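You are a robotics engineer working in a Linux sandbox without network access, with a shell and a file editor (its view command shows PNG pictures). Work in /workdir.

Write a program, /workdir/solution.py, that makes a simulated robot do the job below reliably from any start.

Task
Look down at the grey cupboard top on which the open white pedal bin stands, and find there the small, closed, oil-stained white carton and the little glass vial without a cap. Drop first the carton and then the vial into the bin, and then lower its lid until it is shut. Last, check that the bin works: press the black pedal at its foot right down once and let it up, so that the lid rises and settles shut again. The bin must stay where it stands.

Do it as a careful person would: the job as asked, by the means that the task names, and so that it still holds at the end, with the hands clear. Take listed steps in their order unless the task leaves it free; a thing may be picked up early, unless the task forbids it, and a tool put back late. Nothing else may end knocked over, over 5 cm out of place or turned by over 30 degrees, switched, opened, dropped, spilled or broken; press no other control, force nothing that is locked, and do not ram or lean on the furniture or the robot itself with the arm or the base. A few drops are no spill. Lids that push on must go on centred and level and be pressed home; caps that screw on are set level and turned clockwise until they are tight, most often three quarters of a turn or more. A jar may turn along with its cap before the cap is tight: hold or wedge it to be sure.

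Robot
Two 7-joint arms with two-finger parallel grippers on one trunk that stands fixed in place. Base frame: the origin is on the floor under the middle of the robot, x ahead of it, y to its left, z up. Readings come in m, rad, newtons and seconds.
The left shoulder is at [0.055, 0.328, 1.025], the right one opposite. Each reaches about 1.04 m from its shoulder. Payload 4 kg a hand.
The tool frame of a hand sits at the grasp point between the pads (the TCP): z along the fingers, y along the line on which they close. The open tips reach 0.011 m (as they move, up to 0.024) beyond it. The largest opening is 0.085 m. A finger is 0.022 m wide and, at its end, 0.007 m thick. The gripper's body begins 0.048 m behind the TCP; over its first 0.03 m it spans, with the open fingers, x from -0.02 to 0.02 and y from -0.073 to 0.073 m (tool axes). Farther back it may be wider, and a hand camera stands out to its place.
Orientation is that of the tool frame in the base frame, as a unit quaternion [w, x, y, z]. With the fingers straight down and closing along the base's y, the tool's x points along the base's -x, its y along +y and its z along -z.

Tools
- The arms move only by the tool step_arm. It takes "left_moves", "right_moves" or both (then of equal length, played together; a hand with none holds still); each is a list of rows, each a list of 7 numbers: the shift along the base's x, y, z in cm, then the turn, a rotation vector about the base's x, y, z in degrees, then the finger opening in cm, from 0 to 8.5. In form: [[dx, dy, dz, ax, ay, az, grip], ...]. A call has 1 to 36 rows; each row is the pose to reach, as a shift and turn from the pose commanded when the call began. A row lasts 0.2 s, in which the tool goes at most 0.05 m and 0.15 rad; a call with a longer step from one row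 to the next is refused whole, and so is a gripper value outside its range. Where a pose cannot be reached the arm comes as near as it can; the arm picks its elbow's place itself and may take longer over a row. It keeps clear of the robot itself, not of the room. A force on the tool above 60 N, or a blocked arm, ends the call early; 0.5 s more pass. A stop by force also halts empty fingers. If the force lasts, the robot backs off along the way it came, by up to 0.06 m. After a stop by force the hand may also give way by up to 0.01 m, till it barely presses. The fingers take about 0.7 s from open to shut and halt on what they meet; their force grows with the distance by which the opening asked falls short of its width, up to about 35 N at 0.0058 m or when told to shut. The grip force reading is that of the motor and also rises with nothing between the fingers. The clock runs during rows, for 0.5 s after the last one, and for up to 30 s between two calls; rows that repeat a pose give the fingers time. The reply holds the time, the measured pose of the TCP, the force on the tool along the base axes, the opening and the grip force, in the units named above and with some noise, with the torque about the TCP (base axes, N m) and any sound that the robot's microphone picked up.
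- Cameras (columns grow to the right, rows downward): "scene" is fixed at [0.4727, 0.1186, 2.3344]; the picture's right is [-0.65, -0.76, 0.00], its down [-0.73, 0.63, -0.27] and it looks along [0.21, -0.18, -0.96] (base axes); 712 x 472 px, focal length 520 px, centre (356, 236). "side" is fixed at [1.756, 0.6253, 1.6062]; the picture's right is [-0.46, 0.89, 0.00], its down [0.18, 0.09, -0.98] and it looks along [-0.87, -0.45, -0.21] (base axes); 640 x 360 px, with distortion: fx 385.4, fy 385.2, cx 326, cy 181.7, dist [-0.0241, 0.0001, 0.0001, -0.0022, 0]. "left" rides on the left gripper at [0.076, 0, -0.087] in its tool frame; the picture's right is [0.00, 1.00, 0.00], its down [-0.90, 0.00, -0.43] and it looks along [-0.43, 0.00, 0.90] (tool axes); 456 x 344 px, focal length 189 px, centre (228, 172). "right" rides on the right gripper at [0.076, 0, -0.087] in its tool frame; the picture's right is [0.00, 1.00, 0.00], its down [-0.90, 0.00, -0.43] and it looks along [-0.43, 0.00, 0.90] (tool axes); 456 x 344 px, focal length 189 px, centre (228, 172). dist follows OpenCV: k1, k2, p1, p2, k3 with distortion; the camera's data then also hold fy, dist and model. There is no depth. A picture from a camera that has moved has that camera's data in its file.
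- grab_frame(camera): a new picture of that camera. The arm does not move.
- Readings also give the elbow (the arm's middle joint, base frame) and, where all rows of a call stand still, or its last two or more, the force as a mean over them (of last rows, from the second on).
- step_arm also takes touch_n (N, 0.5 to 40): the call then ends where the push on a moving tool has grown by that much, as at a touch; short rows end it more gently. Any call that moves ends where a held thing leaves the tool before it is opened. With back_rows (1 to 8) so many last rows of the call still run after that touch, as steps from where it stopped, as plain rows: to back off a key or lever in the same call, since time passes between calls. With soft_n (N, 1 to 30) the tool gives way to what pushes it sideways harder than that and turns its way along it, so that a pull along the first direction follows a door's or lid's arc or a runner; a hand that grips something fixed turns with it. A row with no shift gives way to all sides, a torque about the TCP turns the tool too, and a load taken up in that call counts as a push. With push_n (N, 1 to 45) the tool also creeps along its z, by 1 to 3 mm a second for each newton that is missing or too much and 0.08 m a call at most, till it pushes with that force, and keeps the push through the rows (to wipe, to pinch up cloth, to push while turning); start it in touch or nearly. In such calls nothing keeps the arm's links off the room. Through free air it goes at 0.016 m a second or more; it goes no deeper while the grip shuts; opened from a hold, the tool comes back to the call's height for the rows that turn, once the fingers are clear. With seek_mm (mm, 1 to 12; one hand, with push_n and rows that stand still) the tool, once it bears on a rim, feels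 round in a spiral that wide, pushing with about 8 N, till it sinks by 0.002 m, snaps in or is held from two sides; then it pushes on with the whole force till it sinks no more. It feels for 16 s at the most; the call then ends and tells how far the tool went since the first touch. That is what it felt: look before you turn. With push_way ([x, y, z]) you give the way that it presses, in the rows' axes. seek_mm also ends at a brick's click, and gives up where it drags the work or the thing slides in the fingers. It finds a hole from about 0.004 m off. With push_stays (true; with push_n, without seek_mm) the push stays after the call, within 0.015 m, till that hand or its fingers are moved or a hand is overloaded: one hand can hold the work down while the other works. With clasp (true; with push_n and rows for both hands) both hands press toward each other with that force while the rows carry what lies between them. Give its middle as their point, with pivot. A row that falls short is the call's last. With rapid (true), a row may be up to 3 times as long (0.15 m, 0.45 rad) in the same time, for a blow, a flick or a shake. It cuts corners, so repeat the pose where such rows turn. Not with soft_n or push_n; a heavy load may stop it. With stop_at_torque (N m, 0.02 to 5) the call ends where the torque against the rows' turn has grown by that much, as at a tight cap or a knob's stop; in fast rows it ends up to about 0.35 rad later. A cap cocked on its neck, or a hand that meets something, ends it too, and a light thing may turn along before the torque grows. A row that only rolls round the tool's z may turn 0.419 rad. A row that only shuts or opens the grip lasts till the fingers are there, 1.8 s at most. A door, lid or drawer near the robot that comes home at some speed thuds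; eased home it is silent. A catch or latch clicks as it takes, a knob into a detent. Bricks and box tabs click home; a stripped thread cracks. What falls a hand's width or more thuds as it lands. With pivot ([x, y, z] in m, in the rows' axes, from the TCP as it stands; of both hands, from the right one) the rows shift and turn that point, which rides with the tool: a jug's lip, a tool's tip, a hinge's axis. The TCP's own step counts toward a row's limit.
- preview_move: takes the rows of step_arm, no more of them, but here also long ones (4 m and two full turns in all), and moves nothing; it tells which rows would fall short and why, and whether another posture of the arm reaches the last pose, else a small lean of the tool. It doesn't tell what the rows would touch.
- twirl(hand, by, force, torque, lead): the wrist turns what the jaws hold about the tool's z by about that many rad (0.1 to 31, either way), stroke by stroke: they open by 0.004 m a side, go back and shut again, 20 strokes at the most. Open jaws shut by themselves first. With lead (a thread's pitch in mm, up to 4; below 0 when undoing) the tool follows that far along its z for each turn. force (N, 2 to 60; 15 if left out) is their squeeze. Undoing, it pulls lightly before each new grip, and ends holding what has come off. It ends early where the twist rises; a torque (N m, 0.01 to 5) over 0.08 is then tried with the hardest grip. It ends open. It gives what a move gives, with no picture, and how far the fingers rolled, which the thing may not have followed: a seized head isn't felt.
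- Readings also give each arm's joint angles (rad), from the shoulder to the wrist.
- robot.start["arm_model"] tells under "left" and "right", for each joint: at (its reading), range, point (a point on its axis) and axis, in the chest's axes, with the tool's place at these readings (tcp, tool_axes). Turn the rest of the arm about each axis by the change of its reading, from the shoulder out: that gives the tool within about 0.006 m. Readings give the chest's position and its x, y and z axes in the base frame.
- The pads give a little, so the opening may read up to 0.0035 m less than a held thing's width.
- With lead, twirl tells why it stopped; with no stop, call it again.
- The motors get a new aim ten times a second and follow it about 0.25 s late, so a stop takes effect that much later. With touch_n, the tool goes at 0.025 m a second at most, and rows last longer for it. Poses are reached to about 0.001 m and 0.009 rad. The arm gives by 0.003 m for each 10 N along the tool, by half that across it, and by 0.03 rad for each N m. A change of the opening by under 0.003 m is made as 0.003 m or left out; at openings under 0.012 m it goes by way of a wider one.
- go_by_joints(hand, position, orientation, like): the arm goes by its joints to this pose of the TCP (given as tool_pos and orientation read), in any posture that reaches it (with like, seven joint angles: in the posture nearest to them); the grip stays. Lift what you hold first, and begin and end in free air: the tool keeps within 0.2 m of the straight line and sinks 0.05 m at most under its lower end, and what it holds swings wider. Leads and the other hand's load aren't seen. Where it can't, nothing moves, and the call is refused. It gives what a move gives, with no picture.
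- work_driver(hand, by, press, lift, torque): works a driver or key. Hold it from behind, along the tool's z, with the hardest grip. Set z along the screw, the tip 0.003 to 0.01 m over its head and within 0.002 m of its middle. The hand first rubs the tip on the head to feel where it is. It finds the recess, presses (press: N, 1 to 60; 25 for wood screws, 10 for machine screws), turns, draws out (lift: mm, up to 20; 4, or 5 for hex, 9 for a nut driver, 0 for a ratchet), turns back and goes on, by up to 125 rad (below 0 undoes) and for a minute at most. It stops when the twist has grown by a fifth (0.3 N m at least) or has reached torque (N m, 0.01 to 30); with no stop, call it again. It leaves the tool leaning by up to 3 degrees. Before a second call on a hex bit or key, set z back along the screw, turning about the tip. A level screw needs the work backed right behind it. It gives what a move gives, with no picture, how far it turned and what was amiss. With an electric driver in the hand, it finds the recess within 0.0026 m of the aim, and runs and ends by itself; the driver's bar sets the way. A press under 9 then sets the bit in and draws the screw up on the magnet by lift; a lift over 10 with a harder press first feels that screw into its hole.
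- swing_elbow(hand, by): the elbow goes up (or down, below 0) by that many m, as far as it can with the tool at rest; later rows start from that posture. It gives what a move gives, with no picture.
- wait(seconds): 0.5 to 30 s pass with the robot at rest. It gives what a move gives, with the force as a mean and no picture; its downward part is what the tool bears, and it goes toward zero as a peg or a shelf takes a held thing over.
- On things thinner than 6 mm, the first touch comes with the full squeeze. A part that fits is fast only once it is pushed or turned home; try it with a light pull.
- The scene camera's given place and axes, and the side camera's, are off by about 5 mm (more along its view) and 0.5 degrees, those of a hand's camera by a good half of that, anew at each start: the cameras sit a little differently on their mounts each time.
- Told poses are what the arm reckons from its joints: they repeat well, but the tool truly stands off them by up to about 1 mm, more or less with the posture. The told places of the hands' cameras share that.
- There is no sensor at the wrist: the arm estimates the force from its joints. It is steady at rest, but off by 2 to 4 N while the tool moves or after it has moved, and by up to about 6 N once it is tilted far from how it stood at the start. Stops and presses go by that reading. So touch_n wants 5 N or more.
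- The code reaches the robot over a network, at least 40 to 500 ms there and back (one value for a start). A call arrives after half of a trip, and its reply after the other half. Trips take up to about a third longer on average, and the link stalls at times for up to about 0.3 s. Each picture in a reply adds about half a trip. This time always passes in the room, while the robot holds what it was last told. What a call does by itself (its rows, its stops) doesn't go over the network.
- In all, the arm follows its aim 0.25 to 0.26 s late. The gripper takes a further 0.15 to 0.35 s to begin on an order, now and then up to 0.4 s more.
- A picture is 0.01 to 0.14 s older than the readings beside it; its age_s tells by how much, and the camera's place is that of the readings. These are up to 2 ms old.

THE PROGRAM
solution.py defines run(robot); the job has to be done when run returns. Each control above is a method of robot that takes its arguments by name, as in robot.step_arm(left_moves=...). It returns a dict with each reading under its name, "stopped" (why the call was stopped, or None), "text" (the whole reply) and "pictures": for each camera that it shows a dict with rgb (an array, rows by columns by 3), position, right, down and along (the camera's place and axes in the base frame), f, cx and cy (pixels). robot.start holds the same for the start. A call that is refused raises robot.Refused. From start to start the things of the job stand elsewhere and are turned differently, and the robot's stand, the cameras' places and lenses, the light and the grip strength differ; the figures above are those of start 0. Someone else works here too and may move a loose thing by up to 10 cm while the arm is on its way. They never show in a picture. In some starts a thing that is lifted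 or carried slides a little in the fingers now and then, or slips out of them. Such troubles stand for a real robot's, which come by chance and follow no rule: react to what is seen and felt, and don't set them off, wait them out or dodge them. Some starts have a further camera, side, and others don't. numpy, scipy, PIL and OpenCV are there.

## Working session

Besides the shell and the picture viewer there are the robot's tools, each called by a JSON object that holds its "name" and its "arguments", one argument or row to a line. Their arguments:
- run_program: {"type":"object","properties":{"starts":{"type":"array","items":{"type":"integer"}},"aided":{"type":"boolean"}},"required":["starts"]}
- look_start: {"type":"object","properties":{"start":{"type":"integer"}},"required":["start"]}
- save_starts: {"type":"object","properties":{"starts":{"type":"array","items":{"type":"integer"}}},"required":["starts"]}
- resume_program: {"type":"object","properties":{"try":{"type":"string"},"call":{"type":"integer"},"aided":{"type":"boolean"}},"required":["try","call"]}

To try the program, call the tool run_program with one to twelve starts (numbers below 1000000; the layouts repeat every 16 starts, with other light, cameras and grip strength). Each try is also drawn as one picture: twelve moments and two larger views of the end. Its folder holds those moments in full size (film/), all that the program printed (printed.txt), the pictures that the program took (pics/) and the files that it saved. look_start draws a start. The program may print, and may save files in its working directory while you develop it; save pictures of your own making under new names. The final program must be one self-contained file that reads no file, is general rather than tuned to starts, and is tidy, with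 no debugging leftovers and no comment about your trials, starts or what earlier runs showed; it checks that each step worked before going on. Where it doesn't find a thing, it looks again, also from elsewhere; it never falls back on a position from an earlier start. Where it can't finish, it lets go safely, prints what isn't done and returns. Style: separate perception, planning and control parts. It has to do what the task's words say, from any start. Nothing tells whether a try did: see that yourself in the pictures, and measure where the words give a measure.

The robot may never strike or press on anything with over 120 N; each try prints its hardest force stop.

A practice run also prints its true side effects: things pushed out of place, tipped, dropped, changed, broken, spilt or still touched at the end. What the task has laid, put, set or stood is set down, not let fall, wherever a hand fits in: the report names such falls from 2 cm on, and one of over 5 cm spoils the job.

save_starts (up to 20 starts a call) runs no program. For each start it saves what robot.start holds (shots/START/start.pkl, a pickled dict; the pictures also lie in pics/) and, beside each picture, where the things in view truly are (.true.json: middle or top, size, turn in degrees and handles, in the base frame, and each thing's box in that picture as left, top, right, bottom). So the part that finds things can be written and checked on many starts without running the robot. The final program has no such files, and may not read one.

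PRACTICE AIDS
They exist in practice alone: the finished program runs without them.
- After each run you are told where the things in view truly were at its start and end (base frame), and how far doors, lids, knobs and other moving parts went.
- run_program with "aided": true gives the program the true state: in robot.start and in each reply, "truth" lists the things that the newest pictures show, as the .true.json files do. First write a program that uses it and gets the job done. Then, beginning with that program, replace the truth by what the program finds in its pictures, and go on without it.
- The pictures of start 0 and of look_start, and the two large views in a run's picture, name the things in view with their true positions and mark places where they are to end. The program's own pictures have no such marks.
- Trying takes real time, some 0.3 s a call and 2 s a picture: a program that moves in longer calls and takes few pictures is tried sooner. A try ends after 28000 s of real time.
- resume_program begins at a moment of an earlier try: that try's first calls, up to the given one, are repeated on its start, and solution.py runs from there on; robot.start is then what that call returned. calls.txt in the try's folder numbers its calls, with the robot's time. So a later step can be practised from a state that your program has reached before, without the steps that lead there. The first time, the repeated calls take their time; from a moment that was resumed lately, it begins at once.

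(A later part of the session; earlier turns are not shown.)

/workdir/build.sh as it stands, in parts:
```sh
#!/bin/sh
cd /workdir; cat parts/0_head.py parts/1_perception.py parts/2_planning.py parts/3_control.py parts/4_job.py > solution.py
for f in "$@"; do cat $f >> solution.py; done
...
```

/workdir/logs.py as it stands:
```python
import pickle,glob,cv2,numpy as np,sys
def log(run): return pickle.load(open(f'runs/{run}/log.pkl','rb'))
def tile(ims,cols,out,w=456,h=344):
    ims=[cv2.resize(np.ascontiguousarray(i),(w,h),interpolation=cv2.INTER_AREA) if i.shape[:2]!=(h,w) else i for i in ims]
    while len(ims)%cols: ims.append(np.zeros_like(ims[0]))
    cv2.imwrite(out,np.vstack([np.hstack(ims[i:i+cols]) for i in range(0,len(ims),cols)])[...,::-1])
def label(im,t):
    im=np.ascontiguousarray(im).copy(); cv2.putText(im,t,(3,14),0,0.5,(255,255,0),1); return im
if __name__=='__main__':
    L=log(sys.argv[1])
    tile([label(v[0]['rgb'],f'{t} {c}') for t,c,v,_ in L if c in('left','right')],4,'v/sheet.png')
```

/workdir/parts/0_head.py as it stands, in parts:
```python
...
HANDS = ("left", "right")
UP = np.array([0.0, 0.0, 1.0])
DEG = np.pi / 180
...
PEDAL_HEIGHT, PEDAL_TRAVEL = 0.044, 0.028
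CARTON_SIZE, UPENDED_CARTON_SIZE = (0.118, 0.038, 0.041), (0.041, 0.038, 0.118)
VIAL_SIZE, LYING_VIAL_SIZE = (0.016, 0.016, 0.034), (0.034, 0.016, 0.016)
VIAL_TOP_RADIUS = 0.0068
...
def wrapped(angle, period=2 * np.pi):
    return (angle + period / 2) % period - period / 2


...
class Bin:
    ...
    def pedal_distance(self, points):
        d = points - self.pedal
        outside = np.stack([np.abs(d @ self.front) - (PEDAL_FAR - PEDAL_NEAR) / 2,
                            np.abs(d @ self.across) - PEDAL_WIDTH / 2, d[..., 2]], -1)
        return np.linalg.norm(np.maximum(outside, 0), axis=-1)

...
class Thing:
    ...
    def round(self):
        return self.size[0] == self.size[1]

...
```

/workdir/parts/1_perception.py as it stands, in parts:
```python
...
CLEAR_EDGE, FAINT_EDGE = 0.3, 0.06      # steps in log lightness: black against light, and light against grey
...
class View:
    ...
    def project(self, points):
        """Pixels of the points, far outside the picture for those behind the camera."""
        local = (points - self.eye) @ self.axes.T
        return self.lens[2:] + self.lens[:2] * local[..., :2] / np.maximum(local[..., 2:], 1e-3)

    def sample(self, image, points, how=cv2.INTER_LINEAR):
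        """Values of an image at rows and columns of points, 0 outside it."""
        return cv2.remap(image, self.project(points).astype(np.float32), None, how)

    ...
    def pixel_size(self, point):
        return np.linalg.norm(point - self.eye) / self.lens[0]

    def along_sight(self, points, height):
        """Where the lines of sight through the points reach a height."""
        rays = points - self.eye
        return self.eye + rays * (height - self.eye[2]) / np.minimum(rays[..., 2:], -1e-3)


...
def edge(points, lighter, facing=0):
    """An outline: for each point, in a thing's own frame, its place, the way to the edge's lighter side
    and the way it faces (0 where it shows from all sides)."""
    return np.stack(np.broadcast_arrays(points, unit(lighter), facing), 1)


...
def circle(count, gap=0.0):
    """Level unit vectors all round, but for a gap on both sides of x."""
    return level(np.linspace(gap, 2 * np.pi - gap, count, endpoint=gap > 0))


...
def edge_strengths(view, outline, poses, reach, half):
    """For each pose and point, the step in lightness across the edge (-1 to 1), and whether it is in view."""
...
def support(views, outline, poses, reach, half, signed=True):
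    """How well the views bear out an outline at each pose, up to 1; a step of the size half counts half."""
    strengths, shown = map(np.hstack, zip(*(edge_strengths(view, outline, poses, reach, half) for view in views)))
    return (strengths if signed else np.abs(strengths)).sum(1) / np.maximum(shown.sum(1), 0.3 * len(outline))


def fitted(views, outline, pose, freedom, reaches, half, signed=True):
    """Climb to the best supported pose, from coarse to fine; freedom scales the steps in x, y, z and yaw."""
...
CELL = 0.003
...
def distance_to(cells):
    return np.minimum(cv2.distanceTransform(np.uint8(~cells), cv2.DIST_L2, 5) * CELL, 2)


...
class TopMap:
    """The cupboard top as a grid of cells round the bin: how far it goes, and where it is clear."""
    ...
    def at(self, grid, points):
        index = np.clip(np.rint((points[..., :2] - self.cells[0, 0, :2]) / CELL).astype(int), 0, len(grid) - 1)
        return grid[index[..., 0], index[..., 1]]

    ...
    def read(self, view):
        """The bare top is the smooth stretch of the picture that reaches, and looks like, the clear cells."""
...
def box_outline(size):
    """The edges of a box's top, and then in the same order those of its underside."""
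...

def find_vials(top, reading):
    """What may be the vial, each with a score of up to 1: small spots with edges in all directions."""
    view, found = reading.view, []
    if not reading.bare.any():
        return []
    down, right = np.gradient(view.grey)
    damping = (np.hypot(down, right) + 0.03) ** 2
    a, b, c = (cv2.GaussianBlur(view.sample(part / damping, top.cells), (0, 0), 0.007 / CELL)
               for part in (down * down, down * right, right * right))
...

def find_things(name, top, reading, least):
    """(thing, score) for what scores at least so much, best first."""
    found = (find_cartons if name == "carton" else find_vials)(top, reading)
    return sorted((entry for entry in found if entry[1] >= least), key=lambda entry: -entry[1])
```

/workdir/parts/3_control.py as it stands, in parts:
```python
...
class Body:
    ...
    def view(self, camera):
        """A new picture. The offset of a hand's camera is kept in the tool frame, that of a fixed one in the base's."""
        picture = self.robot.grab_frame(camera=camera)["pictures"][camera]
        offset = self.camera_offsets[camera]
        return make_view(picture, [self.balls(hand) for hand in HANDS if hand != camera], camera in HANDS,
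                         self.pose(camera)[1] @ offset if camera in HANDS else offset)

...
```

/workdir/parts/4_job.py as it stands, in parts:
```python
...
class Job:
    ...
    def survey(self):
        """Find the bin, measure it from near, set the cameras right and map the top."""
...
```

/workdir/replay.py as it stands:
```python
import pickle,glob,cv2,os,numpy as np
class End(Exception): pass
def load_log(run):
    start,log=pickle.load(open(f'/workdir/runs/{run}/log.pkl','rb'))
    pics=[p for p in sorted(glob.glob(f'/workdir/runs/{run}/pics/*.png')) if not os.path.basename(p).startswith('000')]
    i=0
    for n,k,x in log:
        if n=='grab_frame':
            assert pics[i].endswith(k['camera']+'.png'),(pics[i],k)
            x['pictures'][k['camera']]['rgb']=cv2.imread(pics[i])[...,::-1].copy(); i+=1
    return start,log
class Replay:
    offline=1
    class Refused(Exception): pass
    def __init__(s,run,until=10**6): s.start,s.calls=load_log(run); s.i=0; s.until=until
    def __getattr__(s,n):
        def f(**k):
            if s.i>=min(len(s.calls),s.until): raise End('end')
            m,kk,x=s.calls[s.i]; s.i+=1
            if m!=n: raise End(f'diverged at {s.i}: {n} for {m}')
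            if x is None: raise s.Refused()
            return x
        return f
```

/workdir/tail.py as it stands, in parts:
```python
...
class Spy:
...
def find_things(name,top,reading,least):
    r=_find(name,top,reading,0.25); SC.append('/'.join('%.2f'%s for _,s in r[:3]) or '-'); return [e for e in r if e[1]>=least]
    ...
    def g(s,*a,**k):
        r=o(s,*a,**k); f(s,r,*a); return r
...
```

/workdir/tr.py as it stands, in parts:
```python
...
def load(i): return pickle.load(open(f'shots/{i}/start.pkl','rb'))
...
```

{"name": "run_program", "arguments": {
  "starts": [40,41,42,43,44,45],
  "aided": true
}}

```text
start 40: the program ran to its end; ended at 157 s after 67 calls; force stops 0; side effects: none; picture: runs/015_start40/film.png
truly, at the start (base frame, m): oil-stained carton middle [0.613, 0.313, 0.88], turned 113.0 degrees; bin top [0.679, -0.07, 0.884], turned -135.0 degrees; capless vial middle [0.632, -0.391, 0.877], turned -175.0 degrees; pedal bin lid middle [0.784, -0.175, 1.334], turned to 94.0 degrees (shut 0.0, open 94.0); pedal middle [0.573, 0.036, 0.899], turned to -0.0 degrees (shut 0.0, open 6.0); carton lid middle [0.613, 0.313, 0.902], turned to -0.0 degrees (shut 0.0, open 165.0); pedal bin middle [0.679, -0.07, 1.032], turned -135.0 degrees
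truly, at the end (base frame, m): oil-stained carton middle [0.613, 0.313, 0.88], turned 113.0 degrees; bin top [0.679, -0.07, 0.884], turned -135.0 degrees; pedal bin lid middle [0.784, -0.175, 1.334], turned to 94.0 degrees (shut 0.0, open 94.0); pedal middle [0.573, 0.036, 0.899], turned to -0.0 degrees (shut 0.0, open 6.0)
truly, parts that move: pedal bin lid turns from 0 (shut) to 94 (open) degrees: 94 at the start, 94 to 94 on the way, 94 at the end; pedal turns from 0 (shut) to 6 (open) degrees: -0 at the start, -0 to -0 on the way, -0 at the end; carton lid turns from 0 (shut) to 165 (open) degrees: -0 at the start, -0 to -0 on the way, -0 at the end; sample box lid turns from 0 (shut) to 115 (open) degrees: -0 at the start, -0 to -0 on the way, -0 at the end; right supply cupboard door turns from 0 (shut) to 105 (open) degrees: 0 at the start, 0 to 0 on the way, 0 at the end
bin 0.681 -0.071 0.858 134.6; #29 vial 0.634 -0.393 0 0.72(6); #32 v r 1.4; grip 0.77 0.75  28.8N; DROP 0.71; [40 thud] #46 vial 0.637 -0.319 0 0.82(2); #49 v r 1.3; grip 0.79 0.80  29.0N; [60 thud] Stopped, as test end. Not done: drop the vial into it, lower its lid, check its pedal, clear the hands.

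start 41: the program ran to its end; ended at 510 s after 201 calls; force stops 0; side effects: capless vial on the floor; picture: runs/015_start41/film.png
truly, at the start (base frame, m): oil-stained carton middle [0.579, 0.329, 0.88], turned -20.0 degrees; bin top [0.663, -0.02, 0.884], turned -135.0 degrees; capless vial middle [0.62, -0.394, 0.877], turned 41.0 degrees; pedal bin lid middle [0.768, -0.125, 1.334], turned to 94.0 degrees (shut 0.0, open 94.0); pedal middle [0.557, 0.086, 0.899], turned to -0.0 degrees (shut 0.0, open 6.0); carton lid middle [0.579, 0.329, 0.902], turned to -0.0 degrees (shut 0.0, open 165.0)
truly, at the end (base frame, m): oil-stained carton middle [0.579, 0.329, 0.88], turned -20.0 degrees; bin top [0.663, -0.02, 0.884], turned -135.0 degrees; pedal bin lid middle [0.768, -0.125, 1.334], turned to 94.0 degrees (shut 0.0, open 94.0); pedal middle [0.557, 0.086, 0.899], turned to -0.0 degrees (shut 0.0, open 6.0)
truly, parts that move: pedal bin lid turns from 0 (shut) to 94 (open) degrees: 94 at the start, 94 to 94 on the way, 94 at the end; pedal turns from 0 (shut) to 6 (open) degrees: -0 at the start, -0 to -0 on the way, -0 at the end; carton lid turns from 0 (shut) to 165 (open) degrees: -0 at the start, -0 to -0 on the way, -0 at the end; sample box lid turns from 0 (shut) to 115 (open) degrees: -0 at the start, -0 to -0 on the way, -0 at the end; spray bottle trigger turns from 0 (shut) to 20 (open) degrees: -0 at the start, -0 to -0 on the way, -0 at the end
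bin 0.663 -0.020 0.859 134.5; #28 vial 0.623 -0.396 0 0.75(6); #31 v r 1.8; grip 0.83 0.60  23.3N; DROP 0.39; [39 thud, thud] #194 vial None -(39); unseen; Stopped, as the vial was not found. Not done: drop the vial into it, lower its lid, check its pedal, clear the hands.

start 42: the program ran to its end; ended at 251 s after 102 calls; force stops 0; side effects: none; picture: runs/015_start42/film.png
truly, at the start (base frame, m): oil-stained carton middle [0.656, 0.25, 0.88], turned -153.0 degrees; bin top [0.68, -0.012, 0.884], turned -135.0 degrees; capless vial middle [0.601, -0.289, 0.877], turned -92.0 degrees; pedal bin lid middle [0.785, -0.117, 1.334], turned to 94.0 degrees (shut 0.0, open 94.0); pedal middle [0.574, 0.094, 0.899], turned to -0.0 degrees (shut 0.0, open 6.0); carton lid middle [0.656, 0.25, 0.902], turned to -0.0 degrees (shut 0.0, open 165.0)
truly, at the end (base frame, m): oil-stained carton middle [0.656, 0.25, 0.88], turned -153.0 degrees; bin top [0.68, -0.012, 0.884], turned -135.0 degrees; capless vial middle [0.664, -0.037, 0.891], turned 169.0 degrees; pedal bin lid middle [0.785, -0.117, 1.334], turned to 94.0 degrees (shut 0.0, open 94.0); pedal middle [0.574, 0.094, 0.899], turned to -0.0 degrees (shut 0.0, open 6.0); spray bottle trigger middle [0.42, -0.828, 1.045], turned to -0.0 degrees (shut 0.0, open 20.0)
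truly, parts that move: pedal bin lid turns from 0 (shut) to 94 (open) degrees: 94 at the start, 94 to 94 on the way, 94 at the end; pedal turns from 0 (shut) to 6 (open) degrees: -0 at the start, -0 to -0 on the way, -0 at the end; carton lid turns from 0 (shut) to 165 (open) degrees: -0 at the start, -0 to -0 on the way, -0 at the end; spray bottle trigger turns from 0 (shut) to 20 (open) degrees: -0 at the start, -0 to -0 on the way, -0 at the end; sample box lid turns from 0 (shut) to 115 (open) degrees: -0 at the start, -0 to -0 on the way, -0 at the end
bin 0.680 -0.011 0.860 133.8; #28 vial 0.602 -0.289 0 0.74(6); #31 v r 1.3; NOGRIP 0.74 -  0.0N; #38 vial 0.602 -0.288 0 0.73(2); #41 v r 1.3; grip 0.77 0.36  20.6N; DROP 0.75; [49 thud] #69 vial 0.680 -0.183 0 0.52(5); #72 v r 2.2; NOGRIP 0.47  0.0N; #77 vial 0.681 -0.182 0 0.62(2); #80 v r 2.2; grip 0.36 -  21.0N; [91 thud] Stopped, as test end. Not done: drop the vial into it, lower its lid, check its pedal, clear the hands.

start 43: the program ran to its end; ended at 311 s after 140 calls; force stops 0; side effects: none; picture: runs/015_start43/film.png
truly, at the start (base frame, m): oil-stained carton middle [0.877, -0.13, 0.88], turned 27.0 degrees; capless vial middle [0.506, -0.472, 0.877], turned 175.0 degrees; pedal bin lid middle [0.703, -0.526, 1.334], turned to 94.0 degrees (shut 0.0, open 94.0); pedal middle [0.703, -0.228, 0.899], turned to -0.0 degrees (shut 0.0, open 6.0); pedal bin middle [0.703, -0.378, 1.032], turned 180.0 degrees
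truly, at the end (base frame, m): oil-stained carton middle [0.877, -0.13, 0.88], turned 27.0 degrees; capless vial middle [0.61, -0.485, 0.867], turned -33.0 degrees; pedal bin lid middle [0.703, -0.526, 1.334], turned to 94.0 degrees (shut 0.0, open 94.0); pedal middle [0.703, -0.228, 0.899], turned to -0.0 degrees (shut 0.0, open 6.0)
truly, parts that move: pedal bin lid turns from 0 (shut) to 94 (open) degrees: 94 at the start, 94 to 94 on the way, 94 at the end; pedal turns from 0 (shut) to 6 (open) degrees: -0 at the start, -0 to -0 on the way, -0 at the end; carton lid turns from 0 (shut) to 165 (open) degrees: -0 at the start, -0 to -0 on the way, -0 at the end; sample box lid turns from 0 (shut) to 115 (open) degrees: -0 at the start, -0 to -0 on the way, -0 at the end
bin 0.705 -0.378 0.860 90.2; #29 vial 0.506 -0.471 0 0.79(6); #32 v r 0.8; grip 0.79 0.66  21.9N; DROP 0.21; [40 thud, thud] #136 vial None -(21); unseen; Stopped, as the vial was not found. Not done: drop the vial into it, lower its lid, check its pedal, clear the hands.

start 44: the program ran to its end; ended at 155 s after 68 calls; force stops 0; side effects: none; picture: runs/015_start44/film.png
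truly, at the start (base frame, m): oil-stained carton middle [0.649, 0.278, 0.88], turned -60.0 degrees; capless vial middle [0.645, -0.342, 0.877], turned -20.0 degrees; pedal bin lid middle [0.785, -0.15, 1.334], turned to 94.0 degrees (shut 0.0, open 94.0); pedal middle [0.574, 0.061, 0.899], turned to -0.0 degrees (shut 0.0, open 6.0); carton lid middle [0.649, 0.278, 0.902], turned to -0.0 degrees (shut 0.0, open 165.0)
truly, at the end (base frame, m): oil-stained carton middle [0.649, 0.278, 0.88], turned -60.0 degrees; capless vial middle [0.732, -0.127, 0.891], turned -158.0 degrees; pedal bin lid middle [0.785, -0.15, 1.334], turned to 94.0 degrees (shut 0.0, open 94.0); pedal middle [0.574, 0.061, 0.899], turned to -0.0 degrees (shut 0.0, open 6.0)
truly, parts that move: pedal bin lid turns from 0 (shut) to 94 (open) degrees: 94 at the start, 94 to 94 on the way, 94 at the end; pedal turns from 0 (shut) to 6 (open) degrees: -0 at the start, -0 to -0 on the way, -0 at the end; carton lid turns from 0 (shut) to 165 (open) degrees: -0 at the start, -0 to -0 on the way, -0 at the end
bin 0.680 -0.045 0.862 135.0; #28 vial 0.646 -0.341 0 0.74(6); #31 v r 1.6; grip 0.82 0.79  30.4N; DROP -0.00; [39 thud] #47 vial 0.596 -0.231 0 0.52(3); #50 v r 1.3; grip 0.51 0.38  30.9N; [61 thud] Stopped, as test end. Not done: drop the vial into it, lower its lid, check its pedal, clear the hands.

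start 45: the program ran to its end; ended at 181 s after 84 calls; force stops 0; side effects: none; picture: runs/015_start45/film.png
truly, at the start (base frame, m): oil-stained carton middle [0.661, 0.691, 0.88], turned -97.0 degrees; capless vial middle [0.674, -0.048, 0.877], turned -162.0 degrees; pedal bin lid middle [0.815, 0.175, 1.334], turned to 94.0 degrees (shut 0.0, open 94.0); pedal middle [0.604, 0.386, 0.899], turned to -0.0 degrees (shut 0.0, open 6.0); spray bottle trigger middle [0.52, -0.628, 1.045], turned to -0.0 degrees (shut 0.0, open 20.0); sponge middle [0.52, -0.518, 0.836]; spray bottle middle [0.52, -0.665, 0.955], turned -90.0 degrees
truly, at the end (base frame, m): oil-stained carton middle [0.661, 0.691, 0.88], turned -97.0 degrees; bin top [0.71, 0.28, 0.884], turned -135.0 degrees; capless vial middle [0.664, 0.292, 0.891], turned -96.0 degrees; pedal bin lid middle [0.815, 0.175, 1.334], turned to 94.0 degrees (shut 0.0, open 94.0); pedal middle [0.604, 0.386, 0.899], turned to -0.0 degrees (shut 0.0, open 6.0); spray bottle trigger middle [0.52, -0.628, 1.045], turned to -0.0 degrees (shut 0.0, open 20.0)
truly, parts that move: pedal bin lid turns from 0 (shut) to 94 (open) degrees: 94 at the start, 94 to 94 on the way, 94 at the end; pedal turns from 0 (shut) to 6 (open) degrees: -0 at the start, -0 to -0 on the way, -0 at the end; spray bottle trigger turns from 0 (shut) to 20 (open) degrees: -0 at the start, -0 to -0 on the way, -0 at the end; sample box lid turns from 0 (shut) to 115 (open) degrees: -0 at the start, -0 to -0 on the way, -0 at the end; carton lid turns from 0 (shut) to 165 (open) degrees: -0 at the start, -0 to -0 on the way, -0 at the end
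bin 0.712 0.279 0.859 134.2; #46 vial 0.675 -0.046 0 0.73(11); #49 v l 1.4; grip 0.78 0.80  34.9N; DROP 0.13; [57 thud] #63 vial 0.665 -0.030 0 0.76(2); #66 v l 1.3; grip 0.78 0.75  35.1N; [77 thud] Stopped, as test end. Not done: drop the vial into it, lower its lid, check its pedal, clear the hands.
```

```bash
cd /workdir && cat > rp.py <<'E'
"""replay a run offline with the current parts; collects (call index, camera, view, truth) and the job"""
import sys,io,contextlib,pickle
from replay import *
from logs import tile,label
for f in ('0_head','1_perception','2_planning','3_control','4_job'): exec(compile(open(f'parts/{f}.py').read(),f,'exec'))
np.set_printoptions(precision=3,suppress=True,linewidth=200)
def rgb(v): return np.clip(np.exp(v.colour)-25,0,255).astype(np.uint8)
def views_of(run):
    """all views after the survey, made with the survey's calibration"""
    R=Replay(run); job=Job(R)
    import os
    c=f'runs/{run}/cache.pkl'
    if os.path.exists(c): job.bin,job.body.camera_offsets,n=pickle.load(open(c,'rb'))
    else:
        job.survey(); n=R.i; pickle.dump((job.bin,job.body.camera_offsets,n),open(c,'wb'))
    b=job.body; b.state=R.start; out=[]; T={t['name']:t for t in R.start.get('truth',[])}
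    for i,(m,k,x) in enumerate(R.calls):
        if x is None: continue
        now={t['name']:t for t in x.get('truth',[])}; T={**T,**now}
        if m=='grab_frame':
            R.i=i; out.append((i+1,k['camera'],b.view(k['camera']),T,now))
        else: b.state=x
    sv=[o for o in out if o[0]<=n]
    hands=[o[2] for o in sv[4 if len(b.fixed_cameras)==2 else 3:] if o[1] in HANDS]
    top=TopMap(job.bin,[[o[2] for o in sv if o[1]=='scene'][-1]]+hands[1:3]+hands[4:6])
    return job.bin,top,[o for o in out if o[0]>n],sv
def crop(v,p,half=0.05,size=150):
    u=v.project(p); r=half/v.pixel_size(p); s=size/(2*r)
    return cv2.warpAffine(rgb(v),np.array([[s,0,size/2-s*u[0]],[0,s,size/2-s*u[1]]]),(size,size),flags=cv2.INTER_CUBIC)
E
cat > t11.py <<'E'
exec(open('rp.py').read())
ims=[]
for r in ['015_start42','015_start43','015_start44','015_start45']:
    B,top,V,_=views_of(r); n=0
    for i,c,v,T,now in V:
        if c in HANDS and 'capless vial' in now:
            t=T['capless vial']; p=np.array(t['centre'])
            if np.linalg.norm((p-B.foot)[:2])<0.12 or np.linalg.norm(p-v.eye)>0.42: continue
            f=[(np.linalg.norm((g.foot-p)[:2]),s) for g,s in find_things('vial',top,top.read(v),0.1)]
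            f=[x for x in f if x[0]<0.03]
            ims.append(label(crop(v,p),'%s#%d %s'%(r[-2:],i,'%.2f %d'%(f[0][1],f[0][0]*1000) if f else '-')))
    print(t)
tile(ims[:48],12,'v/a.png',150,150)
E
python3 t11.py
```

```text
{'name': 'capless vial', 'centre': [0.664, -0.037, 0.891], 'size': [0.016, 0.016, 0.034], 'yaw': 169.0, 'tilt': 92, 'foot_top_z': [0.881, 0.902]}
{'name': 'capless vial', 'centre': [0.61, -0.485, 0.867], 'size': [0.016, 0.016, 0.034], 'yaw': -33.0, 'tilt': 92, 'foot_top_z': [0.858, 0.876]}
{'name': 'capless vial', 'centre': [0.732, -0.127, 0.891], 'size': [0.016, 0.016, 0.034], 'yaw': -158.0, 'tilt': 92, 'foot_top_z': [0.88, 0.902]}
{'name': 'capless vial', 'centre': [0.664, 0.292, 0.891], 'size': [0.016, 0.016, 0.034], 'yaw': -96.0, 'tilt': 92, 'foot_top_z': [0.881, 0.902]}
```

View /workdir/v/a.png

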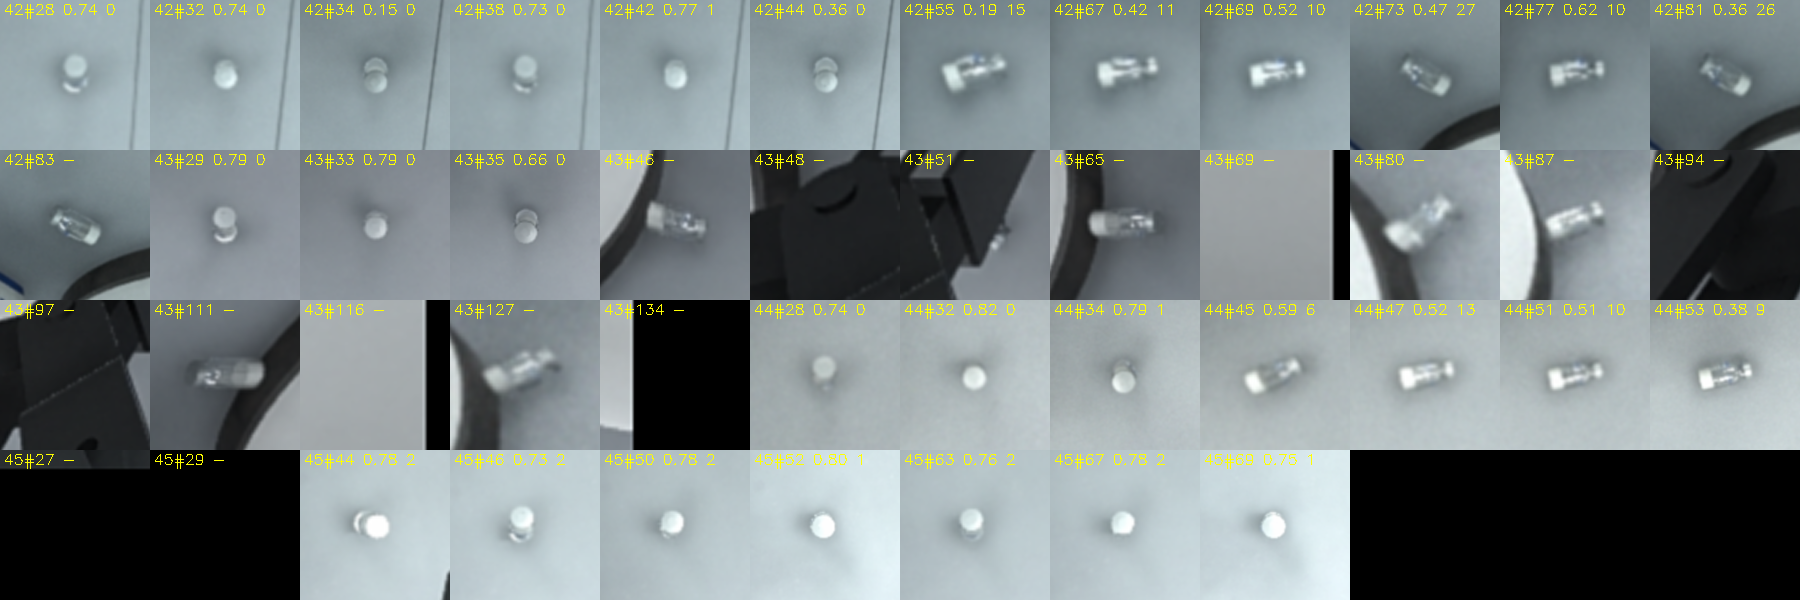

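```bash
cd /workdir && python3 - <<'E'
p='parts/1_perception.py'; s=open(p).read()
a=s.index('def find_vials'); b=s.index('def find_things')
s=s[:a]+'''def fit_vial(view, cell, size, outline, yaws):
    """The pose and support of a vial's outline, whose middle shows at about this cell."""
    foot = view.along_sight(cell, cell[2] + size[2] / 2) - size[2] / 2 * UP
    poses = np.append(foot, 0) + list(product(*[np.arange(-0.014, 0.015, 0.002)] * 2, [0], yaws))
    scores = sum(support([view], outline, poses, 0.002, FAINT_EDGE, signed) for signed in (False, True))
    return fitted([view], outline, poses[scores.argmax()], (1, 1, 0, 60 * (len(yaws) > 1)), (0.0015, 0.001), FAINT_EDGE, False)


def find_vials(top, reading):
    """What may be the vial, upright or lying, each with a score of up to 1: small spots with edges in all directions."""
    view, found = reading.view, []
    if not reading.bare.any():
        return []
    down, right = np.gradient(view.grey)
    damping, on_top = (np.hypot(down, right) + 0.03) ** 2, distance_to(~reading.seen) > 0.004
    a, b, c = (cv2.GaussianBlur(view.sample(part / damping, top.cells) * on_top, (0, 0), 0.007 / CELL)
               for part in (down * down, down * right, right * right))
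    busy, spotted = a + c, (a + c) / 2 - np.hypot((a - c) / 2, b)
    alone = on_top & (distance_to(reading.covered) > 0.02) & (top.bin.pedal_distance(top.cells + PEDAL_HEIGHT * UP) > 0.02)
    peaks = (spotted == ndimage.maximum_filter(spotted, 11)) & (spotted > 2 * np.median(spotted[reading.bare]) + 0.008)
    grey = np.where(on_top, (np.abs(reading.lightness) < 0.35) & (np.abs(reading.tint).max(-1) < 0.07), 0.7)
    ring = circle(20)
    crown = edge(VIAL_TOP_RADIUS * ring + VIAL_SIZE[2] * UP, -ring)
    upright = np.vstack([crown, edge(VIAL_SIZE[0] / 2 * ring, -ring, ring)[::2]])
    lying = np.split(box_outline(np.multiply(LYING_VIAL_SIZE, (1, 0.9, 0.5))), 2)[0]
    for cell in top.cells[peaks & alone & (top.beyond < 0.01)]:
        among_grey = top.at(grey, cell + 0.028 * ring).mean()
        if among_grey < 0.6:
            continue
        isolation = 1 - top.at(busy, cell + 0.042 * ring).max() / top.at(busy, cell)
        pose, edges = fit_vial(view, cell, VIAL_SIZE, upright, [0])
        shine = ndimage.uniform_filter1d(edge_strengths(view, crown, pose[None], 0.002, FAINT_EDGE)[0][0], 5, mode="wrap")
        score = among_grey * max(edges * isolation, (shine.min() + shine.mean()) / 2)
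        found.append((Thing("vial", pose[:3], 0.0, VIAL_SIZE), score))
        e1=edges
        pose, edges = fit_vial(view, cell, LYING_VIAL_SIZE, lying, np.arange(0, 180, 15) * DEG)
        found.append((Thing("vial", pose[:3], pose[3], LYING_VIAL_SIZE), among_grey * edges * isolation))
        DBG.append((cell,among_grey,isolation,e1,(shine.min() + shine.mean()) / 2,edges,top.at(busy,cell),top.at(spotted,cell)))
    return found


'''+s[b:]
open(p,'w').write(s)
E
cat > t11.py <<'E'
exec(open('rp.py').read())
DBG=[]
ims=[]
for r in sys.argv[1:]:
    B,top,V,sv=views_of(r); n=0
    for i,c,v,T,now in sv[-10:]+V:
        if c in HANDS and 'capless vial' in T:
            t=T['capless vial']; p=np.array(t['centre']); ly=t.get('tilt',0)>45
            if np.linalg.norm((p-B.foot)[:2])<0.12 or p[2]>0.9 or p[2]<0.8: continue
            rd=top.read(v); DBG.clear()
            if not top.at(rd.seen,v.along_sight(p,0.86)): continue
            F=find_things('vial',top,rd,0.0); o=''
            for size in (VIAL_SIZE,LYING_VIAL_SIZE):
                f=[(g,s) for g,s in F if np.linalg.norm((g.foot-p)[:2])<0.03 and g.size==size]
                o+=' | %.2f %2d'%(f[0][1],np.linalg.norm((f[0][0].foot-p)[:2])*1000) if f else ' | -'
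            if f and ly: o+=' %3d'%(wrapped(f[0][0].yaw-(t['yaw']+90)*DEG,np.pi)/DEG)
            fa=[s for g,s in F if np.linalg.norm((g.foot-p)[:2])>0.03]
            d=[x[1:] for x in DBG if np.linalg.norm((x[0]-v.along_sight(p,0.86))[:2])<0.025]
            print(r[-2:],i,'L' if ly else 'U','%.2f'%np.linalg.norm(p-v.eye),o,'F%.2f'%fa[0] if fa else '',np.round(d[0],2) if d else '')
E
python3 t11.py 015_start42 015_start43 015_start44 015_start45
```

```text
42 12 U 0.74  | 0.70  4 | - F0.35 [ 0.89 -0.26  0.76  0.78  0.63  0.52  0.23]
42 15 U 0.63  | 0.74  0 | 0.42 16 F0.23 [1.   0.79 0.67 0.74 0.53 0.4  0.16]
42 21 U 0.46  | 0.71  1 | 0.25 17 F0.30 [1.   0.65 0.68 0.71 0.38 0.32 0.16]
42 28 U 0.29  | 0.74  0 | 0.23  8 F0.15 [1.   0.47 0.73 0.74 0.5  0.32 0.15]
42 32 U 0.26  | 0.74  0 | 0.18  6 F0.12 [1.   0.37 0.75 0.74 0.48 0.29 0.14]
42 34 U 0.18  | 0.15  0 | 0.10  1 F0.13 [ 1.    0.23  0.65 -0.01  0.46  0.25  0.12]
42 38 U 0.29  | 0.73  0 | 0.23  7 F0.34 [1.   0.47 0.7  0.73 0.49 0.3  0.13]
42 42 U 0.26  | 0.77  1 | 0.16  7 F0.05 [1.   0.36 0.75 0.77 0.44 0.29 0.14]
42 44 U 0.18  | 0.36  0 | 0.10  7 F0.13 [1.   0.23 0.68 0.36 0.45 0.24 0.11]
42 55 L 0.34  | 0.53 15 | 0.59  3 -79 F0.23 [1.   0.8  0.66 0.19 0.73 0.47 0.22]
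42 61 L 0.48  | - | -  
42 67 L 0.33  | 0.47 14 | 0.49  3 -79 F0.22 [1.   0.66 0.71 0.4  0.74 0.41 0.19]
42 69 L 0.30  | 0.52 10 | 0.53  2 -79 F0.08 [1.   0.62 0.72 0.42 0.74 0.41 0.2 ]
42 73 L 0.26  | 0.47 27 | 0.16  2 -77  [0.7  0.33 0.55 0.68 0.71 0.36 0.17]
42 77 L 0.30  | 0.62 10 | 0.59  2 -80 F0.05 [1.   0.61 0.71 0.62 0.75 0.39 0.18]
42 81 L 0.26  | 0.36 26 | 0.24  2 -78  [0.65 0.52 0.52 0.56 0.71 0.39 0.19]
42 83 L 0.19  | - | - F0.05 
43 12 U 0.60  | 0.44  3 | 0.38 12 F0.15 [0.89 0.87 0.55 0.49 0.49 0.38 0.18]
43 15 U 0.66  | 0.69  1 | 0.43 16 F0.51 [0.95 0.73 0.71 0.72 0.61 0.38 0.19]
43 16 U 0.54  | 0.71  3 | 0.59  2 F0.32 [1.   0.91 0.73 0.71 0.65 0.38 0.19]
43 22 U 0.47  | 0.74  2 | 0.55  2 F0.26 [1.   0.84 0.79 0.74 0.66 0.41 0.17]
43 29 U 0.28  | 0.79  0 | 0.53  1 F0.23 [1.   0.94 0.8  0.79 0.56 0.37 0.17]
43 33 U 0.25  | 0.79  0 | 0.43  7 F0.18 [1.   0.94 0.78 0.79 0.46 0.3  0.14]
43 35 U 0.18  | 0.66  0 | 0.43  8 F0.12 [1.   0.92 0.72 0.63 0.47 0.29 0.14]
43 46 L 0.33  | 0.37 18 | 0.47  1  -2 F0.20 [0.82 0.78 0.58 0.26 0.73 0.4  0.16]
43 65 L 0.34  | - | - F0.16 
43 80 L 0.38  | 0.53 25 | 0.40  1   5 F0.10 [0.79 0.67 0.57 0.67 0.76 0.36 0.14]
43 87 L 0.35  | - | -  
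43 111 L 0.33  | - | - F0.13 
43 127 L 0.40  | 0.48 29 | 0.39  5   2  [0.8  0.64 0.55 0.6  0.75 0.38 0.15]
44 15 U 0.64  | 0.76  3 | 0.48 16 F0.52 [1.   0.85 0.72 0.76 0.57 0.4  0.17]
44 21 U 0.49  | 0.69  0 | 0.35 14 F0.50 [1.   0.88 0.66 0.69 0.4  0.33 0.16]
44 28 U 0.28  | 0.74  0 | 0.34 12  [1.   0.88 0.65 0.74 0.38 0.26 0.12]
44 32 U 0.25  | 0.82  0 | 0.39 11 F0.25 [1.   0.91 0.74 0.82 0.43 0.28 0.13]
44 34 U 0.18  | 0.79  1 | 0.38  7 F0.14 [1.   0.89 0.7  0.79 0.43 0.25 0.11]
44 45 L 0.30  | 0.59  6 | 0.52  1   3  [1.   0.76 0.65 0.59 0.68 0.36 0.18]
44 47 L 0.30  | 0.52 13 | 0.43  1   6 F0.09 [1.   0.57 0.65 0.52 0.67 0.34 0.17]
44 51 L 0.26  | 0.51 10 | 0.52  1  -6 F0.13 [1.   0.76 0.67 0.33 0.69 0.38 0.17]
44 53 L 0.19  | 0.38  9 | 0.48  2   2  [0.95 0.6  0.61 0.13 0.64 0.32 0.15]
45 10 U 0.67  | 0.38  3 | 0.35 19 F0.30 [1.   0.75 0.43 0.38 0.47 0.4  0.2 ]
45 44 U 0.27  | 0.78  2 | 0.47  3 F0.14 [1.   0.96 0.76 0.78 0.49 0.3  0.13]
45 46 U 0.27  | 0.73  2 | 0.51  2 F0.13 [1.   0.96 0.7  0.73 0.53 0.33 0.14]
45 50 U 0.24  | 0.78  2 | 0.39 13 F0.24 [1.   0.95 0.73 0.78 0.41 0.28 0.13]
45 52 U 0.17  | 0.80  1 | 0.35  8 F0.03 [1.   0.88 0.74 0.8  0.4  0.18 0.09]
45 63 U 0.27  | 0.76  2 | 0.38 16 F0.12 [1.   0.95 0.72 0.76 0.4  0.29 0.14]
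45 67 U 0.24  | 0.78  2 | 0.38 12 F0.13 [1.   0.94 0.72 0.78 0.41 0.25 0.12]
45 69 U 0.17  | 0.75  1 | 0.34  8 F0.00 [1.   0.87 0.74 0.75 0.39 0.2  0.09]
```

```bash
cd /workdir && python3 - <<'E'
p='parts/1_perception.py'; s=open(p).read()
a=s.index('    for cell in top.cells[peaks & alone'); b=s.index('def find_things')
s=s[:a]+'''    rays = np.linspace(0.022, 0.046, 4)[:, None, None] * circle(32)
    for cell in top.cells[peaks & alone & (top.beyond < 0.01)]:
        among_grey = top.at(grey, cell + 0.03 * ring).mean()
        if among_grey < 0.6:
            continue
        pose, edges, size = max(fit_vial(view, cell, VIAL_SIZE, upright, [0]),
                                fit_vial(view, cell, LYING_VIAL_SIZE, lying, np.arange(0, 180, 15) * DEG),
                                key=lambda fit: fit[1])
        middle = view.along_sight(pose[:3] + size[2] / 2 * UP, cell[2])
        isolation = 1 - top.at(busy, middle + rays).min(0).max() / top.at(busy, cell)
        shine = ndimage.uniform_filter1d(edge_strengths(view, crown, pose[None], 0.002, FAINT_EDGE)[0][0], 5, mode="wrap")
        score = max(edges * isolation, (shine.min() + shine.mean()) / 2 * (size == VIAL_SIZE))
        found.append((Thing("vial", pose[:3], pose[3], size), among_grey * score))
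    return found


'''+s[b:]
s=s.replace('''    return fitted([view], outline, poses[scores.argmax()], (1, 1, 0, 60 * (len(yaws) > 1)), (0.0015, 0.001), FAINT_EDGE, False)''',
'''    freedom = (1, 1, 0, 60 * (len(yaws) > 1))
    return *fitted([view], outline, poses[scores.argmax()], freedom, (0.0015, 0.001), FAINT_EDGE, False), size''')
s=s.replace('''"""The pose and support of a vial's outline, whose middle shows at about this cell."""''','''"""Pose, support and size of a vial whose middle shows at about this cell."""''')
s=s.replace("(np.abs(reading.lightness) < 0.35) & (np.abs(reading.tint).max(-1) < 0.07), 0.7)","(np.abs(reading.lightness + 0.1) < 0.45) & (np.abs(reading.tint).max(-1) < 0.07), 0.85)")
open(p,'w').write(s)
E
cat > t11.py <<'E'
exec(open('rp.py').read())
import glob,os
from collections import defaultdict
name=sys.argv[1]; key={'vial':'capless vial','carton':'oil-stained carton'}[name]
S=defaultdict(list); FP=[]
def do(tag,top,B,v,t,hand):
    p=np.array(t['centre']); ly=t.get('tilt',0)>45
    if np.linalg.norm((p-B.foot)[:2])<0.12 or p[2]>0.93 or p[2]<0.8: p=p*0-1
    rd=top.read(v); F=find_things(name,top,rd,0.0); d=np.linalg.norm(p-v.eye)
    kind='scene' if not hand else 'far' if d>0.4 else 'near'
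    f=[(g,s) for g,s in F if np.linalg.norm((g.foot-p)[:2])<0.03]
    if top.at(rd.seen,v.along_sight(p,0.86)) and p[0]>0:
        e=np.linalg.norm((f[0][0].foot-p)[:2])*1000 if f else 0
        S[kind+'LU'[not ly]].append(('%d'%(f[0][1]*100)+('!' if name=='vial' and (f[0][0].size==VIAL_SIZE)==ly else '')+('/%d'%e if e>5 and hand else '') if f else '-')+('(%s)'%tag if kind=='near' and (not f or f[0][1]<0.45) else ''))
    for g,s in F:
        if np.linalg.norm((g.foot-p)[:2])>0.03+(0.04 if name=='carton' else 0) and s>0.38: FP.append((s,np.linalg.norm(g.foot-v.eye),tag,label(crop(v,g.middle,0.07 if name=='vial' else 0.12),'%s %d%s'%(tag,s*100,'LU'[g.size in (VIAL_SIZE,UPENDED_CARTON_SIZE)]))))
for r in sorted(sum([glob.glob('runs/'+a) for a in sys.argv[2:]],[])):
    r=r[5:]; B,top,V,sv=views_of(r)
    for i,c,v,T,now in sv[-8:]+V:
        if c!='side' and key in T and (c!='scene' or i==sv[-1][0] or i==sv[-2][0]): do('%s#%d'%(r[9:],i),top,B,v,T[key],c in HANDS)
for k in sorted(S): print(k,' '.join(S[k]))
FP.sort(key=lambda x:-x[0]); print('FP near',[round(x[0],2) for x in FP if x[1]<0.42][:20],'far',[round(x[0],2) for x in FP if x[1]>=0.42][:20])
if FP: tile([x[3] for x in ([x for x in FP if x[1]<0.42][:12]+[x for x in FP if x[1]>=0.42][:12])],12,'v/a.png',150,150)
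E
python3 t11.py vial '015*'
```

```text
farL -
farU 72 61!/13 65 80 73 73 73 70 46 69 71 74 75 68 29!/19
nearL 81! 79! 80! 63 64 61 53 63 54 -(42#83) 54 50 51 -(43#87) 50 50/5 61 62 63 58
nearU 72 77 75 75 83 59 73 74 43(42#34) 73 77 44(42#44) 79 78 65 73 81 78 77 73 77 79 75 77 75
sceneU 73 79 45 73
FP near [np.float64(0.53), np.float64(0.48), np.float64(0.39), np.float64(0.39)] far [np.float64(0.54), np.float64(0.52), np.float64(0.52), np.float64(0.51), np.float64(0.51), np.float64(0.49), np.float64(0.48), np.float64(0.45), np.float64(0.44), np.float64(0.42), np.float64(0.41), np.float64(0.4)]
```

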